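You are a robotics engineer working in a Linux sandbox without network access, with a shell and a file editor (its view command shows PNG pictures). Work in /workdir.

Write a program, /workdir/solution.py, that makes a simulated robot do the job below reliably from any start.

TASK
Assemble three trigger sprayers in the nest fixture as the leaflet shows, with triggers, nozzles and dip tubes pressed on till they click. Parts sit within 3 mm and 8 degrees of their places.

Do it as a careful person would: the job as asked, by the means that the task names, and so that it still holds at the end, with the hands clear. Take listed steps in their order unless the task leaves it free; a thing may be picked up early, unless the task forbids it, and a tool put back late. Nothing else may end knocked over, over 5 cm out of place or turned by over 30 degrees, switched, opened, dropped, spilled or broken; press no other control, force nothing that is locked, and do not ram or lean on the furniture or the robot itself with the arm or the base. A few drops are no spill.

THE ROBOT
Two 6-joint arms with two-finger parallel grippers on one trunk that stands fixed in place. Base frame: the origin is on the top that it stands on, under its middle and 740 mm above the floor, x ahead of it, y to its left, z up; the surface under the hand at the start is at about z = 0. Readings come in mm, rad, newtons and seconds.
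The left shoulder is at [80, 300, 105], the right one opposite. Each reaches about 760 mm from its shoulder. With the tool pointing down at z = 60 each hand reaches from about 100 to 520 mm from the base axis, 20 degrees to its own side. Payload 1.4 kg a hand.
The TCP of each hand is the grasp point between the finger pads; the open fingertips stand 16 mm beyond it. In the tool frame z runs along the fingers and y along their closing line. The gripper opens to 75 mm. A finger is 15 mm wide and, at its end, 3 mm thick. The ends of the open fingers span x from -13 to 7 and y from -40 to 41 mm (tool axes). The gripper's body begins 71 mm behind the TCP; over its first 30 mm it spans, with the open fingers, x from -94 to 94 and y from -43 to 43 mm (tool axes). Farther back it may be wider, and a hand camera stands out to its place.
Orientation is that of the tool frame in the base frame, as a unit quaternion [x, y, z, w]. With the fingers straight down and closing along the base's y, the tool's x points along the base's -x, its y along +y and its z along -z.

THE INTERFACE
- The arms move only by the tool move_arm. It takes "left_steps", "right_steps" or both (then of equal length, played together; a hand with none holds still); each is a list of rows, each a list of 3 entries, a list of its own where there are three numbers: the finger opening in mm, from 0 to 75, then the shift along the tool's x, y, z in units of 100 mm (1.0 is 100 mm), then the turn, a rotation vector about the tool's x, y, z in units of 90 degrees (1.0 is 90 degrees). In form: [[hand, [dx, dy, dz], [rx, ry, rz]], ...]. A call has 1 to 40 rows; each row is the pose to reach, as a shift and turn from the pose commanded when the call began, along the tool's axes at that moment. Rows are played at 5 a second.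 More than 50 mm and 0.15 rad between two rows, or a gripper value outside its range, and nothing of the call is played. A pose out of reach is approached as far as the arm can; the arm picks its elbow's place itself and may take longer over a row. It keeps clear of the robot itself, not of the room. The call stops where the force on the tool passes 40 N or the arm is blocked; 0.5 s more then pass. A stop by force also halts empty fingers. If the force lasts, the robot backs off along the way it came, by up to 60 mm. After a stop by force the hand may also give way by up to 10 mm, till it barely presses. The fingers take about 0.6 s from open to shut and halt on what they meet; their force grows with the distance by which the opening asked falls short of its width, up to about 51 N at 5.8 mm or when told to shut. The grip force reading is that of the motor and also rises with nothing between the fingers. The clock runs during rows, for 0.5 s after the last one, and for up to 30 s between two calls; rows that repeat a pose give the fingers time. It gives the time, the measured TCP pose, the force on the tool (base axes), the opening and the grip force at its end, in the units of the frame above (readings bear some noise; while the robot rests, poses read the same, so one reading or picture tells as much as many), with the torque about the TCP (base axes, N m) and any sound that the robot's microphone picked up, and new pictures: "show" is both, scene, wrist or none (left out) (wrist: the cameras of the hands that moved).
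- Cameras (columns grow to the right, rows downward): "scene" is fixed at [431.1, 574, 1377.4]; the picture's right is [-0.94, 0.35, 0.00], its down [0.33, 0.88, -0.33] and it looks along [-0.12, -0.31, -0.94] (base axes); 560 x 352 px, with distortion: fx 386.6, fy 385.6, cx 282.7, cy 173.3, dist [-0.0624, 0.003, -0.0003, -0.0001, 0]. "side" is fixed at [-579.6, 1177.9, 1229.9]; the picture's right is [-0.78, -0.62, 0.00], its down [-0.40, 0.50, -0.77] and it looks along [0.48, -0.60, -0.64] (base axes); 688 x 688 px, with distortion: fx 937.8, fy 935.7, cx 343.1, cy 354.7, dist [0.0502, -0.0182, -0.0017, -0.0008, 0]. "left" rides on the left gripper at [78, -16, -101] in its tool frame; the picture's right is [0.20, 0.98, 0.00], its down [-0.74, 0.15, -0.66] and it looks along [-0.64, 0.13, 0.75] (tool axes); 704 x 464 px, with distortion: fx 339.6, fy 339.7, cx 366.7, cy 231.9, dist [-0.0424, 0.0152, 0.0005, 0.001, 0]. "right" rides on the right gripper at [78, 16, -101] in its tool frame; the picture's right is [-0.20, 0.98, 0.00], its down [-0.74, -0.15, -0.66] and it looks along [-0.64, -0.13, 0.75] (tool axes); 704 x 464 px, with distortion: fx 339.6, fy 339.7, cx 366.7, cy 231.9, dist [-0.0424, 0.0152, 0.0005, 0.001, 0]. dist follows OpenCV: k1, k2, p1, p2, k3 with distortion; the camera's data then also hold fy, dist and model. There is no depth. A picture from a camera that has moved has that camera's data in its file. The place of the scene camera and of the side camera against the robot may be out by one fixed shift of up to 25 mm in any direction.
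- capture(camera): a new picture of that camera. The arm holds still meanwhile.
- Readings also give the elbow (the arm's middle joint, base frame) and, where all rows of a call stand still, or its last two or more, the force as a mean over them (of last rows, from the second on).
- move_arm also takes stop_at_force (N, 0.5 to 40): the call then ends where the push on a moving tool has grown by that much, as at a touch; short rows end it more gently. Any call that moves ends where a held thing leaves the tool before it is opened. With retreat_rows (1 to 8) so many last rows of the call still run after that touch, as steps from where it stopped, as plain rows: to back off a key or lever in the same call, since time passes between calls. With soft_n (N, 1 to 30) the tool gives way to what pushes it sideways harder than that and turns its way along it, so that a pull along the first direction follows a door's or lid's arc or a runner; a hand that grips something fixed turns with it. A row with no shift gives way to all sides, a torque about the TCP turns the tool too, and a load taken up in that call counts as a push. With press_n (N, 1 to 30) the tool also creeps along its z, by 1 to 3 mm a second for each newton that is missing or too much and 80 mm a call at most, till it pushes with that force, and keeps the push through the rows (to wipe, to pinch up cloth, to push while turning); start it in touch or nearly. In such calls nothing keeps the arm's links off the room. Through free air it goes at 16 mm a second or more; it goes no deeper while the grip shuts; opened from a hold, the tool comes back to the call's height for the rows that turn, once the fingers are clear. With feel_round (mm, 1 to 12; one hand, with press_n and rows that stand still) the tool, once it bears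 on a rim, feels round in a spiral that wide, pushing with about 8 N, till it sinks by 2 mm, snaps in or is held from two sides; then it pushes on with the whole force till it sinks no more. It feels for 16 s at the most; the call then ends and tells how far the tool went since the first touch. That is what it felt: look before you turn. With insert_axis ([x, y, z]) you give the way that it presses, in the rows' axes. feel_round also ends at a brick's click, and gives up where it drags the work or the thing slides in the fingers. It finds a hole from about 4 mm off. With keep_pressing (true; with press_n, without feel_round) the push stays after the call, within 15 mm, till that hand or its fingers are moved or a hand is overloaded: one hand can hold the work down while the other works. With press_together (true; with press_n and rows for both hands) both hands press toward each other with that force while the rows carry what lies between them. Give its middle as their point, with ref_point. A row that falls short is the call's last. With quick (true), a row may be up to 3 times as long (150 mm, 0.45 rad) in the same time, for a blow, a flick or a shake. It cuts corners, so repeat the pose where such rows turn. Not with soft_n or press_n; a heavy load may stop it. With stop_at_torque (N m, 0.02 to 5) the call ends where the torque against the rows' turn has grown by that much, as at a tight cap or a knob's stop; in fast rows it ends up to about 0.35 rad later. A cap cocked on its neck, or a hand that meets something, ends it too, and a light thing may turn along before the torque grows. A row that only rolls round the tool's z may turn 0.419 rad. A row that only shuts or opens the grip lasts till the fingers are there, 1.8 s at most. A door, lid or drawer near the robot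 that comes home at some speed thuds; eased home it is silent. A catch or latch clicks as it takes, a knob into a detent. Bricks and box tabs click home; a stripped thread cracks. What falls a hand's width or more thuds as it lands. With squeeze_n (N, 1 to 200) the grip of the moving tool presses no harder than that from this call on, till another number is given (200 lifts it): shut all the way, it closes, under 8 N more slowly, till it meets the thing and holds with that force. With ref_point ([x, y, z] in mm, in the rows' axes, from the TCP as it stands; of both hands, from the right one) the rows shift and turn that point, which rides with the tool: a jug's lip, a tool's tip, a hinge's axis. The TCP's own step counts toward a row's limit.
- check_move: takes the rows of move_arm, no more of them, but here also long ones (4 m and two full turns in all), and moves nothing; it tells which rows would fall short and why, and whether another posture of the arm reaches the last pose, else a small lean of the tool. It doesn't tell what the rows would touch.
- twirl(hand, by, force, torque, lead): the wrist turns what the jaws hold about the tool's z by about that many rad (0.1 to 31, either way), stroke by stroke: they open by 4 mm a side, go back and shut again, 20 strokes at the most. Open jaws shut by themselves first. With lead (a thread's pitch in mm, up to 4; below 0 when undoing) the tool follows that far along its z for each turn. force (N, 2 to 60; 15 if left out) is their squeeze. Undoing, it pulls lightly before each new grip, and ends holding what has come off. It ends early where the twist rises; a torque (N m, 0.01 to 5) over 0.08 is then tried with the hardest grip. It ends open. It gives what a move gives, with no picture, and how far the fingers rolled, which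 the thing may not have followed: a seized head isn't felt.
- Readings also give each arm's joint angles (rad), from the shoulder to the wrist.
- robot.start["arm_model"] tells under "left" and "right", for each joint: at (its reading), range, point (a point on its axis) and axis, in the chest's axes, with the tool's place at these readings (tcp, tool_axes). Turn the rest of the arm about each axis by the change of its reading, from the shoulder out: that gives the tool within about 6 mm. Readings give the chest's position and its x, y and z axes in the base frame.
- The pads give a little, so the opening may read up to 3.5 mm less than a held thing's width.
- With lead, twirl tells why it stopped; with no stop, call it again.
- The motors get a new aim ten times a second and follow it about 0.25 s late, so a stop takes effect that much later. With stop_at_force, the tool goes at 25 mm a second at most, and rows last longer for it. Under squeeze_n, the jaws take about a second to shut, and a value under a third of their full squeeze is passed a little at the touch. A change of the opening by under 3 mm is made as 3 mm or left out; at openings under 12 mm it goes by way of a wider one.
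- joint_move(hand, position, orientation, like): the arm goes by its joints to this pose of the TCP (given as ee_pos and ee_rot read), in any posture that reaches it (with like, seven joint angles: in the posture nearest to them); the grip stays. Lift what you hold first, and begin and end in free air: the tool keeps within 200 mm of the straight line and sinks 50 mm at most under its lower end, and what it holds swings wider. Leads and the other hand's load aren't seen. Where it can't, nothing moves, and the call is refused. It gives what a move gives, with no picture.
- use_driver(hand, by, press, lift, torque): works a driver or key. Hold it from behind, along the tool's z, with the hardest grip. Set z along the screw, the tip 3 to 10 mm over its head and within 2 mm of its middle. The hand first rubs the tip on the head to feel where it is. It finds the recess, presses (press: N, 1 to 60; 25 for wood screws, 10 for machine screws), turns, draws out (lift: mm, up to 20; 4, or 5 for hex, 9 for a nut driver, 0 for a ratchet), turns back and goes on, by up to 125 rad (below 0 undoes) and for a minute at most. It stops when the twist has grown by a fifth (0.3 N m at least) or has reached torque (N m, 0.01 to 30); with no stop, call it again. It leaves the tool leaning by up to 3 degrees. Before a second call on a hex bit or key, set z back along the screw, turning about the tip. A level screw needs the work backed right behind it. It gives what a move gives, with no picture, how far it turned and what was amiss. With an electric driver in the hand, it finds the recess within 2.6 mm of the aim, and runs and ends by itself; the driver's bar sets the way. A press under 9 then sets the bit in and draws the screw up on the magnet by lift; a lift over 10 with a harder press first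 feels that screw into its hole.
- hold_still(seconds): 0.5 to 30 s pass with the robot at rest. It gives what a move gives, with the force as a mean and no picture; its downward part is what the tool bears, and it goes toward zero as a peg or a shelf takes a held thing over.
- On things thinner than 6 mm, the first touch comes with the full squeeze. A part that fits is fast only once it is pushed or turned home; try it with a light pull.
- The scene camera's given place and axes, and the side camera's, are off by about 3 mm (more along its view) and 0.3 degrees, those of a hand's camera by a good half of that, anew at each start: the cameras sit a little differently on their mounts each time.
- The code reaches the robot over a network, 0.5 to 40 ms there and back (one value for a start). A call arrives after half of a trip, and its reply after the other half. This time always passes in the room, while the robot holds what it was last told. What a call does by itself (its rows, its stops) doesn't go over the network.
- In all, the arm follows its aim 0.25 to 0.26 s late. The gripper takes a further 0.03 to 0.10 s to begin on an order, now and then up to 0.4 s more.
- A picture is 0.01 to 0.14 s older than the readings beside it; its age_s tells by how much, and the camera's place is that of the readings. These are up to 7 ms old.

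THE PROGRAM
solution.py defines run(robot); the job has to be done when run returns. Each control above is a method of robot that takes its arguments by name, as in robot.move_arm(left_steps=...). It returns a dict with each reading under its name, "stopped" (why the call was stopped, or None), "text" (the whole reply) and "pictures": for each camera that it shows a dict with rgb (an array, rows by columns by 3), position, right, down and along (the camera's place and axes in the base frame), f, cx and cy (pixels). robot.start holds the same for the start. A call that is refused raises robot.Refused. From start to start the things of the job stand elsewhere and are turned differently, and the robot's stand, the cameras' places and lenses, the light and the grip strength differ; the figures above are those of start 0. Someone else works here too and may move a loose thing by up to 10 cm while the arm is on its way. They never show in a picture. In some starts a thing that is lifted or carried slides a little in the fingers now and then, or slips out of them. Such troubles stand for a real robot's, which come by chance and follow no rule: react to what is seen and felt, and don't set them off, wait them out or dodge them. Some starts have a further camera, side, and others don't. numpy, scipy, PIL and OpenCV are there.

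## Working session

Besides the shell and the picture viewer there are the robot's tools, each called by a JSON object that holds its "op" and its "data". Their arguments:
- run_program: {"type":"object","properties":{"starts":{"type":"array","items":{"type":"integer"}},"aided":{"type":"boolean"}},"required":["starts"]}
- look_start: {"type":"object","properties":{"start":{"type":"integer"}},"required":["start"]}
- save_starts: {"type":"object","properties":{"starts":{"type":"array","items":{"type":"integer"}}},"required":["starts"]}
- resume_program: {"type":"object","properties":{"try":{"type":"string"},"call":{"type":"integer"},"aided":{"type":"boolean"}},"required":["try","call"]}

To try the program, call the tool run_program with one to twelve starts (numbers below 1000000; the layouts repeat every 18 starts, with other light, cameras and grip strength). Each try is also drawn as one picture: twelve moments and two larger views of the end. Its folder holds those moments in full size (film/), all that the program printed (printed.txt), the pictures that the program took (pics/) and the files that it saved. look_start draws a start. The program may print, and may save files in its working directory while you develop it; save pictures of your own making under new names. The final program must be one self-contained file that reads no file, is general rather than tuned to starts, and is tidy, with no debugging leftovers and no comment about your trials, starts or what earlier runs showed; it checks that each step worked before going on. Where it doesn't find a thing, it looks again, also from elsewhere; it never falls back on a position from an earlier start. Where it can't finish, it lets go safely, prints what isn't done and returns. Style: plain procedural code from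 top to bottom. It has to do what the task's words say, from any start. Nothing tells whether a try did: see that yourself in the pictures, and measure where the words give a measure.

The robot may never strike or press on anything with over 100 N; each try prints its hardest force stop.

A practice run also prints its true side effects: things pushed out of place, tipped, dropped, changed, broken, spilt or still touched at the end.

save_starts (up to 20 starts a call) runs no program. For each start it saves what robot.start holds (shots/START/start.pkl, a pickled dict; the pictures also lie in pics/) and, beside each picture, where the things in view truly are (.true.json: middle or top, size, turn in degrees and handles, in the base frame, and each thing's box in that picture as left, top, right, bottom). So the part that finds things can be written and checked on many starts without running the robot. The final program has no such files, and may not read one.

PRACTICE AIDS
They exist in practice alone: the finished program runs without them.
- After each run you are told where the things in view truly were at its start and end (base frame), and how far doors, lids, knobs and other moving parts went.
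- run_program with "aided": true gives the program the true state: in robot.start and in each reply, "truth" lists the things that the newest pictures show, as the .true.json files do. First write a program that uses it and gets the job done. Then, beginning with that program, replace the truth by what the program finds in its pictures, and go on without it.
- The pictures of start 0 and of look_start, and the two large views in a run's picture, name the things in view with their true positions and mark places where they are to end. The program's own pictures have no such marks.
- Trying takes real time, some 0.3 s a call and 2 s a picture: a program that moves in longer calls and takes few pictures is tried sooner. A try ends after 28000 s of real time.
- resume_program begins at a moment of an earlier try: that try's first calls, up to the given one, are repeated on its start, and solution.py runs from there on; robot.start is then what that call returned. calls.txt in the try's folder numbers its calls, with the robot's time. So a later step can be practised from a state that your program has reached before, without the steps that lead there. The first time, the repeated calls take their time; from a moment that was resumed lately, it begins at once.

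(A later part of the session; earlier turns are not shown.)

```bash
cd /workdir && ls && wc -l src/*.py
```

```text
dev
pics
runs
shots
solution.py
src
start0
view
   91 src/a_geom.py
  205 src/b_models.py
  218 src/c_arm.py
  356 src/d_see.py
  142 src/e_space.py
   73 src/f_find.py
  275 src/g_parts.py
  110 src/h_survey.py
  174 src/i_plan.py
  344 src/j_act.py
   72 src/k_run.py
 2060 total
```

```bash
cd /workdir && cat src/a_geom.py src/b_models.py src/c_arm.py
```

```text
"""Assemble three trigger sprayers in the nest fixture.

The hand cameras find the fixture, the trays and the loose parts by fitting edge
models to their pictures; the same fits calibrate the arms. Each part is then
picked, turned or passed on by way of the table where need be, lined up with its
seat by sight, pressed home and checked. Lengths are in mm, angles in rad, and a
pose is a 4 x 4 matrix.
"""
from types import SimpleNamespace as Record

import cv2
import numpy as np
from scipy.spatial import ConvexHull
from scipy.spatial.transform import Rotation

DEG = np.pi / 180
X, Y, Z = 0, 1, 2


# ---------------------------------------------------------------- poses

def turn(axis, angle):
    """Poses that turn by the given angles about one of the three axes."""
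    angle = np.asarray(angle, float)
    i, j = (axis + 1) % 3, (axis + 2) % 3
    T = np.zeros(angle.shape + (4, 4)) + np.eye(4)
    T[..., i, i] = T[..., j, j] = np.cos(angle)
    T[..., j, i] = np.sin(angle)
    T[..., i, j] = -np.sin(angle)
    return T


def shift(x=0.0, y=0.0, z=0.0):
    T = np.zeros(np.broadcast(x, y, z).shape + (4, 4)) + np.eye(4)
    T[..., X, 3], T[..., Y, 3], T[..., Z, 3] = x, y, z
    return T


def inv(T):
    out = T.copy()
    out[..., :3, :3] = np.swapaxes(T[..., :3, :3], -1, -2)
    out[..., :3, 3:] = -out[..., :3, :3] @ T[..., :3, 3:]
    return out


def apply(T, points):
    return np.asarray(points) @ np.swapaxes(T[..., :3, :3], -1, -2) + T[..., None, :3, 3]


def length(v):
    return np.linalg.norm(v, axis=-1)


def unit(v):
    return v / np.maximum(length(v), 1e-9)[..., None]


def spin(twist):
    """Poses that turn by the given rotation vectors."""
    twist = np.asarray(twist, float)
    angle = length(twist)[..., None, None]
    K = np.zeros(twist.shape[:-1] + (4, 4))
    K[..., (Z, X, Y), (Y, Z, X)] = unit(twist)
    K = K - np.swapaxes(K, -1, -2)
    return np.eye(4) + np.sin(angle) * K + (1 - np.cos(angle)) * K @ K


def nudge(T, step):
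    """T shifted by step[:3] and turned about its own origin by step[3:]."""
    step = np.asarray(step, float)
    out = spin(step[..., 3:]) @ T
    out[..., :3, 3] = T[..., :3, 3] + step[..., :3]
    return out


def angle_between(A, B):
    return np.arccos(np.clip(((A * B)[..., :3, :3].sum((-1, -2)) - 1) / 2, -1, 1))


def gap(A, B):
    """The step that nudges B onto A."""
    R = A[..., :3, :3] @ np.swapaxes(B[..., :3, :3], -1, -2)
    axis = (R - np.swapaxes(R, -1, -2))[..., (Z, X, Y), (Y, Z, X)]
    angle = np.arctan2(length(axis), np.trace(R, axis1=-2, axis2=-1) - 1)
    return np.concatenate([(A - B)[..., :3, 3], unit(axis) * angle[..., None]], -1)


def spread(mm, rad):
    return np.repeat([mm, rad], 3)


# ---------------------------------------------------------------- shapes

def rect(x0, x1, y0, y1, z):
    return [(x0, y0, z), (x1, y0, z), (x1, y1, z), (x0, y1, z)]


def square(x, y, half, z):
    return rect(x - half, x + half, y - half, y + half, z)


def box(x0, x1, y0, y1, z0, z1):
    return rect(x0, x1, y0, y1, z0) + rect(x0, x1, y0, y1, z1)


def ring(x, y, z, radius, axis=Z, count=24):
    angles = np.arange(count) * 2 * np.pi / count
    return [(x + a, y + b, z) if axis == Z else (x, y + a, z + b)
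            for a, b in zip(radius * np.sin(angles), radius * np.cos(angles))]


def depth_in(planes, points):
    return -(points @ planes[:, :3].T + planes[:, 3]).max(-1)


def shape(solids, marks=(), step=1.5, bulk=(), most=200):
    """A union of convex solids, with points sampled along its edges.

    A mark is an outline drawn on a face: (corners, the face's normal, shade), where
    the shade is 1 if it is darker inside, -1 if lighter and 0 if either. Bulk is
    roughly known: it takes room and hides things, but gives no edges.
    """
    solids = [np.array(s, float) for s in [*solids, *bulk]]
    hulls = [ConvexHull(s) for s in solids]
    planes = [h.equations[np.unique(h.equations.round(3) + 0.0, axis=0, return_index=True)[1]]
              for h in hulls]
    edges = []
    for k, hull in enumerate(hulls[:len(hulls) - len(bulk)]):
        for i, corners in enumerate(hull.points[hull.simplices]):
            for c, j in enumerate(hull.neighbors[i]):
                n1, n2 = hull.equations[i, :3], hull.equations[j, :3]
                if j > i and n1 @ n2 < 0.9995:
                    edges.append((corners[c - 1], corners[c - 2], n1, n2, n1 @ n2 < 0.94, k, 0))
    for corners, normal, shade in marks:
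        A = np.array(corners, float)
        sense = np.sign(np.cross(A[1] - A[0], A[2] - A[1]) @ normal)
        edges += [(a, b, normal, normal, True, -1, shade * sense)
                  for a, b in zip(A, np.roll(A, -1, 0))]
    rows = []
    for a, b, n1, n2, *rest in edges:
        count = min(max(1, round(length(b - a) / step)), most)
        rows += [(*(a + (b - a) * (i + 0.5) / count), *(b - a) / count, *n1, *n2, *rest)
                 for i in range(count)]
    rows = np.array(rows)
    P, N1, N2, owner = rows[:, :3], rows[:, 6:9], rows[:, 9:12], rows[:, 13]

    def filled(points):
        return np.any([(depth_in(p, points) > 0) & (owner != k) for k, p in enumerate(planes)], 0)

    keep = ~(filled(P + 0.1 * N1 - 0.02 * N2) & filled(P + 0.1 * N2 - 0.02 * N1))
    for A, B in ((N1, N2), (N2, N1)):
        beyond = P + 0.3 * unit(B - A * (A * B).sum(1, keepdims=True))
        keep &= ~filled(beyond - 0.12 * A) | filled(beyond + 0.12 * A)
    rows = rows[keep | (owner < 0)]
    corners = np.vstack(solids)
    middle = (corners.min(0) + corners.max(0)) / 2
    return Record(solids=solids, planes=planes, corners=corners, middle=middle,
                  radius=length(corners - middle).max(), points=rows[:, :3], along=rows[:, 3:6],
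                  n1=rows[:, 6:9], n2=rows[:, 9:12], sharp=rows[:, 12] > 0, mark=rows[:, 13] < 0,
                  shade=rows[:, 14])


TIP = 15.5                      # the fingertips' place along the tool's z
FINGER = np.array([             # z, back, front, inner face, outer face
    [TIP, -5.95, 6.1, -0.09, 2.85], [-11.1, -29.1, 6.1, 0.75, 7.65],
    [-42, -57, 6.5, 2.83, 20.3], [-52, -68, 6.6, 3.5, 23.5], [-70, -94, 6.6, 3.5, 23.5]])


def finger_shape(side):
    levels = [rect(back, front, side * inner, side * outer, z)
              for z, back, front, inner, outer in FINGER]
    form = shape([a + b for a, b in zip(levels, levels[1:])])
    form.sharp[:] = False
    form.n1[form.points[:, Z] < -41] = 0
    return form


NEST_PITCH, PLATE = 85.0, 16.0


def pockets(pitch, floor):
    solids = []
    for y in (-pitch, 0, pitch):
        near, far = y - 21.55, y + 21.55
        solids += [box(-34.4, -15.8, near, far, floor, floor + 14),
                   box(27.2, 36, near, far, floor, floor + 33.7)
                   + rect(30.2, 36, near, far, floor + 37.7)]
        solids += [box(-15.8, 27.2, y + s * 14.63, y + s * 21.55, floor, floor + 14.8)
                   + rect(-15.8, 27.2, y + s * 16.6, y + s * 21.55, floor + 16.8) for s in (-1, 1)]
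    return solids


def plate(x, y, top, bevel):
    return (box(-x, x, -y, y, bevel, top - bevel)
            + box(bevel - x, x - bevel, bevel - y, y - bevel, 0, top))


def fixture_shape():
    bolts = [ring(x, y, PLATE, 6, count=6) + ring(x, y, PLATE + 3.4, 6, count=6)
             for x in (-36.5, 36.5) for y in (-128, 128)]
    return shape([plate(48.55, 140.05, PLATE, 2.1)] + pockets(NEST_PITCH, PLATE) + bolts, step=3)


def lathe(axis, x, z, *steps):
    """A round solid from pairs of (place along the axis, radius)."""
    return sum((ring(x, 0, at, r) if axis == Z else ring(at, 0, z, r, X) for at, r in steps), [])


def body_tray_shape():
    return shape([plate(44.2, 102, 6, 1.5)], step=3, bulk=[
        box(*span, y - 24, y + 24, 6, top)
        for y in (-66, 0, 66) for span, top in (((-36, 26), 23.5), ((26, 38), 44.5))])


def rack_shape():
    return shape([plate(58, 75, 6, 1.2)] + [box(x - 2.8, x + 2.8, y - 7.8, y + 7.8, 6, 21.5)
                                            for x in (-34.8, 34.8) for y in (-48, 0, 48)], step=3)


def parts_tray_shape():
    solids = [plate(85, 100, 8, 1.7)]
    for y in (-62, 0, 62):
        solids += [lathe(Z, 60, 0, (8, 2.9), (12, 2.9)) + np.array([0, y, 0]),
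                   box(7.5, 16.5, y - 4.5, y + 4.5, 8, 17), box(-68.6, -51.4, y - 8.6, y + 8.6, 8, 12),
                   box(-8.3, -5.7, y - 5.7, y + 5.7, 8, 16.3)]
    return shape(solids, step=3)


def leaflet_shape():
    """The leaning card, from the middle of its lower edge."""
    return shape([rect(0, 3, -210, 210, 1) + rect(148, 151, -210, 210, 265),
                  box(0, 192, -210, 210, 0, 1)], step=6)


def stand_shape():
    """The robot's mast and the feet of its arms."""
    return shape([lathe(Z, 0, 0, (0, 50), (38, 50))], bulk=[
        box(-40, 35, -32, 32, 38, 90), rect(-40, 25, -25, 25, 90) + rect(-150, -60, -25, 25, 400),
        *[box(25, 95, y - 100, y + 100, 0, 1.5) for y in (-300, 300)],
        *[ring(60, y, 0, 36) + ring(66, y, 140, 46) for y in (-300, 300)]])


POST, BORE, COLLAR = 3.57, -14.46, 30.0     # a body's x of post and bore, and z of its collar


def body_shape():
    solids = [rect(-10.9, 16.3, -10, 10, 0) + rect(-11.9, 17.3, -13.5, 13.5, 4)
              + box(-18, 20.96, -13.5, 13.5, 7.5, 33.7),
              rect(-6.1, 20.96, -13.5, 13.5, 33.7) + rect(-5.2, 17.07, -11.57, 11.57, 46.9),
              square(POST, 0, 4.95, 46.9) + square(POST, 0, 4.95, 58.3)
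              + square(POST, 0, 3.56, 59.8),
              lathe(Z, POST, 0, (59.8, 3.6), (68.3, 3.6), (70.25, 2.55)),
              lathe(Z, BORE, 0, (33.7, 7.22), (49.15, 7.22)),
              lathe(X, 0, COLLAR, (-41.9, 14.0), (-41.1, 15.42), (-25.35, 15.42))]
    return shape(solids, [(ring(BORE, 0, 49.15, 5.02), (0, 0, 1), 1),
                          (ring(-41.9, 0, COLLAR, 3.6, X), (-1, 0, 0), 1)],
                 bulk=[box(-25.35, -18, -5.5, 5.5, 23, 35)])


def piston_shape():
    return shape([lathe(Z, 0, 0, (0, 3.3), (1.6, 4.9), (19.2, 4.9), (20, 4.15))],
                 [(ring(0, 0, 20.3, 2, count=12), (0, 0, 1), 1)], 1.0)


def trigger_shape():
    ribs = [[(x, y, z) for y in (-8.33, 8.33) for z in heights] for x, heights in zip(
        np.linspace(-8.33, -37.55, 5),
        ((8.3, 12.28), (8.66, 11.5), (10.34, 13.5), (14.5, 17.7), (21.4, 25)))]
    hub = square(0, 0, 8.33, 0) + square(0, 0, 8.33, 12.28)
    return shape([hub] + [a + b for a, b in zip(ribs, ribs[1:])],
                 [(square(0, 0, 5.22, 12.28), (0, 0, 1), 0), (square(0, 0, 6.4, 0), (0, 0, -1), 0)],
                 1.2)


def nozzle_shape():
    return shape([square(0, 0, 8.5, 0) + square(0, 0, 8.5, 13.14) + square(0, 0, 6.6, 15.63)],
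                 [(ring(0, 0, 15.7, 2.96), (0, 0, 1), -1), (square(0, 0, 4.8, 0), (0, 0, -1), 1)], 1.0)


def tube_shape():
    return shape([lathe(X, 0, 0, (-108.5, 1.0), (-106, 2.03), (-21.3, 2.03)),
                  lathe(X, 0, 0, (-21.3, 3.0), (-19.8, 5.98), (-8.5, 5.98)),
                  lathe(X, 0, 0, (-8.5, 3.2), (-1.2, 3.2), (0, 2.2))], most=24)


VIOLET = ("trigger", "nozzle")
TRAYS = ("parts tray", "rack", "body tray")
CLEAR_ROWS = 0.78               # the gripper's body fills a hand picture below this share

SHAPES = {"finger+": finger_shape(1), "finger-": finger_shape(-1), "fixture": fixture_shape(),
          "body": body_shape(), "piston": piston_shape(), "trigger": trigger_shape(),
          "nozzle": nozzle_shape(), "tube": tube_shape(), "body tray": body_tray_shape(),
          "rack": rack_shape(), "parts tray": parts_tray_shape(), "leaflet": leaflet_shape(),
          "stand": stand_shape()}


# ---------------------------------------------------------------- the arms

UPPER_ARM, FOREARM, WRIST, ELBOW_BEND = 264.0, 252.24, 73.9, 0.24017
JOINT_MIN = np.array([-2.583, -1.536, 0.035, -1.536, 0.035, -2.059])
JOINT_MAX = np.array([2.583, 2.059, 3.054, 1.536, 3.107, 2.059])
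FRICTION = np.array([0.7, 3.0, 3.2, 8.5, 8.5, 10.0]) * 1e-3     # rad by which a joint trails
STIFFNESS = np.array([250, 300, 350, 17, 15, 10]) * 1e3         # N mm per rad


def links(arm, q):
    """Frames of the six joints and of the tool."""
    q = np.moveaxis(np.asarray(q, float), -1, 0)
    s = arm.side
    steps = (shift(60, 300 * s, 104.9) @ turn(Z, -s * q[0]),
             shift(20) @ turn(Y, q[1]),
             shift(z=UPPER_ARM) @ turn(Y, q[2] - ELBOW_BEND),
             shift(z=FOREARM) @ turn(Y, q[3] + ELBOW_BEND),
             shift(z=WRIST) @ turn(X, -s * (q[4] - np.pi / 2)),
             turn(Z, -s * q[5]),
             shift(44, 0, 166.4))
    frames = [steps[0]]
    for step in steps[1:]:
        frames.append(frames[-1] @ step)
    return frames


def tool_at(arm, q):
    return links(arm, q)[-1]


def joints_for(arm, T):
    """Joint angles for tool poses; nan where the arm is too short."""
    s = arm.side
    wrist = (shift(-60, -300 * s, -104.9) @ T @ shift(-44, 0, -166.4))[..., :3, 3]
    swing = np.arctan2(wrist[..., Y], wrist[..., X])
    M = turn(Z, -swing) @ T
    dip = np.arctan2(M[..., X, Z], M[..., Z, Z]) % (2 * np.pi)
    out = np.hypot(wrist[..., X], wrist[..., Y]) - 20 - WRIST * np.sin(dip)
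    up = wrist[..., Z] - WRIST * np.cos(dip)
    fold = (out ** 2 + up ** 2 - UPPER_ARM ** 2 - FOREARM ** 2) / (2 * UPPER_ARM * FOREARM)
    elbow = np.arccos(np.where(np.abs(fold) < 0.97, fold, np.nan))
    lean = np.arctan2(out, up) - np.arctan2(FOREARM * np.sin(elbow),
                                            UPPER_ARM + FOREARM * np.cos(elbow))
    return np.stack([-s * swing, lean, elbow + ELBOW_BEND, dip - lean - elbow - ELBOW_BEND,
                     np.pi / 2 + s * np.arcsin(np.clip(M[..., Y, Z], -1, 1)),
                     -s * np.arctan2(M[..., Y, X], M[..., Y, Y])], -1)


def leeway(q):
    """How far the joints stay from their limits."""
    return np.nan_to_num(np.minimum(q - JOINT_MIN, JOINT_MAX - q).min(-1), nan=-1.0)


def jacobian(arm, q, point=None):
    frames = links(arm, q)
    point = frames[-1][:3, 3] if point is None else point
    s = arm.side
    axes = np.array([sign * F[:3, k] for F, k, sign
                     in zip(frames, (Z, Y, Y, Y, X, Z), (-s, 1, 1, 1, -s, -s))])
    return np.vstack([np.cross(axes, point - np.array(frames[:6])[:, :3, 3]).T, axes.T])


def error_terms(arm, q, way):
    """How the true joint angles depart from those read: offsets, sag, gain and backlash."""
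    frames = links(arm, q)
    weight = -0.013 * jacobian(arm, q, (frames[5] @ shift(z=15))[:3, 3])[Z]
    weight[:3] -= 0.010 * jacobian(arm, q, (frames[2] + frames[3])[:3, 3] / 2)[Z, :3]
    weight[:2] -= 0.006 * jacobian(arm, q, frames[2][:3, 3])[Z, :2]
    weight[3:] = -0.007 * jacobian(arm, q, (frames[5] @ shift(z=60))[:3, 3])[Z, 3:]
    return np.hstack([np.eye(6), np.diag(weight - [0, 8, 5, 0, 0, 0]),
                      np.diag(q - [0, 0.3, 1.6, 1.0, 1.57, 0]), np.diag(way), np.zeros((6, 6))])


ERROR_UNITS = np.concatenate([np.full(24, DEG), spread(1, DEG)])
ERROR_MEAN = ERROR_UNITS * np.ravel([       # offset, sag, gain, backlash; the pose of the base
    [0, 0.75, -0.2, 0, 0, 0], [0, 0.04, 0.13, 0.85, 0.55, 0], [0, -0.05, -0.07, -0.06, -0.45, 0],
    [-0.11, -0.03, -0.01, -0.04, -0.06, -0.04], [-0.2, 0, 0.9, 0, -0.95, 0]])
ERROR_SPREAD = ERROR_UNITS * np.ravel([
    [0.5, 0.4, 0.5, 2.5, 2.5, 3.5], [0.01, 0.03, 0.04, 0.2, 0.15, 0.01], [0.1] * 6,
    [0.02] * 6, [1.0, 1.0, 0.7, 0.3, 0.4, 0.01]])


def base_pose(arm, error):
    """Where the arm truly stands, given that its readings are zeroed on the first pose."""
    tip = tool_at(arm, arm.first + error @ arm.first_terms.T)[..., :3, 3]
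    return (nudge(shift(*tool_at(arm, arm.first)[:3, 3]), error[..., -6:])
            @ shift(*np.moveaxis(-tip, -1, 0)))


def set_error(arm, error):
    arm.error, arm.base = error, base_pose(arm, error)


def true_joints(arm):
    return arm.q + error_terms(arm, arm.q, arm.way) @ arm.error


def read_joints(arm, true, way):
    """The readings at which the joints truly stand at the given angles."""
    return true - error_terms(arm, true - arm.error[:6], way) @ arm.error


def hand_at(arm, true):
    return arm.base @ tool_at(arm, true)


def reach(arm, T):
    """True joint angles for true tool poses."""
    return joints_for(arm, inv(arm.base) @ T)


def hand_now(arm):
    return hand_at(arm, true_joints(arm))


def reported_pose(reply, name):
    T = shift(*reply[name + "_ee_pos"])
    T[:3, :3] = Rotation.from_quat(reply[name + "_ee_rot"]).as_matrix()
    return T


def take_readings(arm, reply):
    """Merge the joint and pose readings, which are each a little noisy."""
    q = np.delete(np.array(reply[arm.name + "_joint angles"], float), 2)
    noise = spread(0.15, 0.0008)
    J = jacobian(arm, q) / noise[:, None]
    miss = gap(reported_pose(reply, arm.name), tool_at(arm, q)) / noise
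    arm.q = q + np.linalg.solve(J.T @ J + np.eye(6) / 0.0007 ** 2, J.T @ miss)
    arm.width = float(reply[arm.name + "_width"])
    arm.force = np.array(reply.get(arm.name + "_mean force", reply[arm.name + "_wrist_force"]))


def new_arm(name, side, start):
    arm = Record(name=name, side=side, way=np.zeros(6), doubt=0.1, opening=75.0, parked=False,
                 load=None)
    take_readings(arm, start)
    arm.aim = tool_at(arm, arm.q)
    arm.mount = inv(arm.aim) @ camera_pose(start["pictures"][name])
    arm.first, arm.first_terms = arm.q, error_terms(arm, arm.q, arm.way)
    set_error(arm, ERROR_MEAN)
    return arm


def posture(arm, swing, out, up, lean, roll=0):
    """Joint angles for a hand swung outward, leaning away and rolled by so many degrees."""
    q = joints_for(arm, shift(60 + out, 300 * arm.side, up) @ turn(Y, np.pi - lean * DEG))
    return q + np.array([-swing, 0, 0, 0, 0, roll]) * DEG


def play(job, arm, aims, **options):
    """Command a run of joint angles, one a row. False if the robot cut it short."""
    poses = tool_at(arm, np.clip(aims, JOINT_MIN + 0.004, JOINT_MAX - 0.004))
    rows = []
    for before, after in zip([arm.aim, *poses], poses):
        step = gap(after, before)
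        parts = int(max(length(step[:3]) / 49, length(step[3:]) / 0.147)) + 1
        rows += [nudge(before, step * (k + 1) / parts) for k in range(parts)]
    for first in range(0, len(rows), 40):
        chunk = rows[first:first + 40]
        steps = [gap(inv(arm.aim) @ T, np.eye(4)) for T in chunk]
        job.reply = job.robot.move_arm(**options, **{arm.name + "_steps": [
            [float(arm.opening), (s[:3] / 100).tolist(), (s[3:] / (90 * DEG)).tolist()]
            for s in steps]})
        before = arm.q
        take_readings(arm, job.reply)
        arm.way = np.clip(arm.way + (arm.q - before) / 0.002, -1, 1)
        job.clicks += any(sound in job.reply["text"] for sound in ("snap", "click"))
        if job.reply["stopped"] or "out of reach" in job.reply["text"]:
            line = np.array([nudge(A, gap(B, A) * u) for A, B in zip([arm.aim, *chunk], chunk)
                             for u in np.linspace(0, 1, 25)])
            misses = length(gap(line, tool_at(arm, arm.q)) / spread(6, 0.04))
            arm.aim = line[misses.argmin()] if misses.min() < 1 else tool_at(arm, arm.q)
            arm.doubt = 1.0
            return False
        arm.aim = chunk[-1]
    return True


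def follow(job, arm, route, pace=40.0, rest=1):
    """Move through true joint angles at up to pace mm a row, leading each joint by its friction.

    A stop leaves the commanded pose in doubt, so long moves also serve to find it again.
    """
    aims, at, way = [joints_for(arm, arm.aim)], arm.q, arm.way
    for before, after in zip([true_joints(arm), *route], route):
        way = np.where(np.abs(after - before) > 0.0015, np.sign(after - before), way)
        goal = read_joints(arm, after, way)
        aims += list(np.linspace(at, goal, 9) + np.clip(1.5 * (goal - at), -FRICTION, FRICTION))
        at = goal
    poses = tool_at(arm, aims)
    steps = gap(poses[1:], poses[:-1])
    run = np.cumsum([0, *np.maximum(length(steps[:, :3]), 320 * length(steps[:, 3:])) + 1e-6])
    count = int(run[-1] / pace) + 2
    speed = np.minimum(1, np.minimum(np.arange(count), np.arange(count)[::-1]) * 0.5 + 0.5)
    marks = np.concatenate([np.cumsum(speed) / speed.sum(), np.ones(rest)]) * run[-1]
    if not play(job, arm, np.transpose([np.interp(marks, run, a) for a in np.transpose(aims)])):
        return False
    note("miss", round(run[-1]), gap(tool_at(arm, arm.q), tool_at(arm, at))[:3], (arm.q - at) * 1e3, arm.force)
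    if run[-1] > 60 and rest and leeway(aims[-1]) > 0:
        arm.aim = tool_at(arm, aims[-1] + arm.doubt * np.clip(arm.q - at, -0.03, 0.03))
        arm.doubt /= 1 + arm.doubt
    return True


def set_fingers(job, arm, opening, rows=2, **options):
    arm.opening = float(np.clip(opening, 0, 75))
    return play(job, arm, [joints_for(arm, arm.aim)] * rows, **options)


def glide(job, arm, T, pace=15.0, rest=1):
    """Move the hand to a pose in a straight line."""
    now = hand_now(arm)
    step = gap(T, now)
    shares = np.linspace(0, 1, int(length(step[:3]) / 12) + 2)[1:]
    route = reach(arm, nudge(now, shares[:, None] * step))
    return leeway(route - arm.error[:6]).min() > -0.05 and follow(job, arm, route, pace, rest)
```

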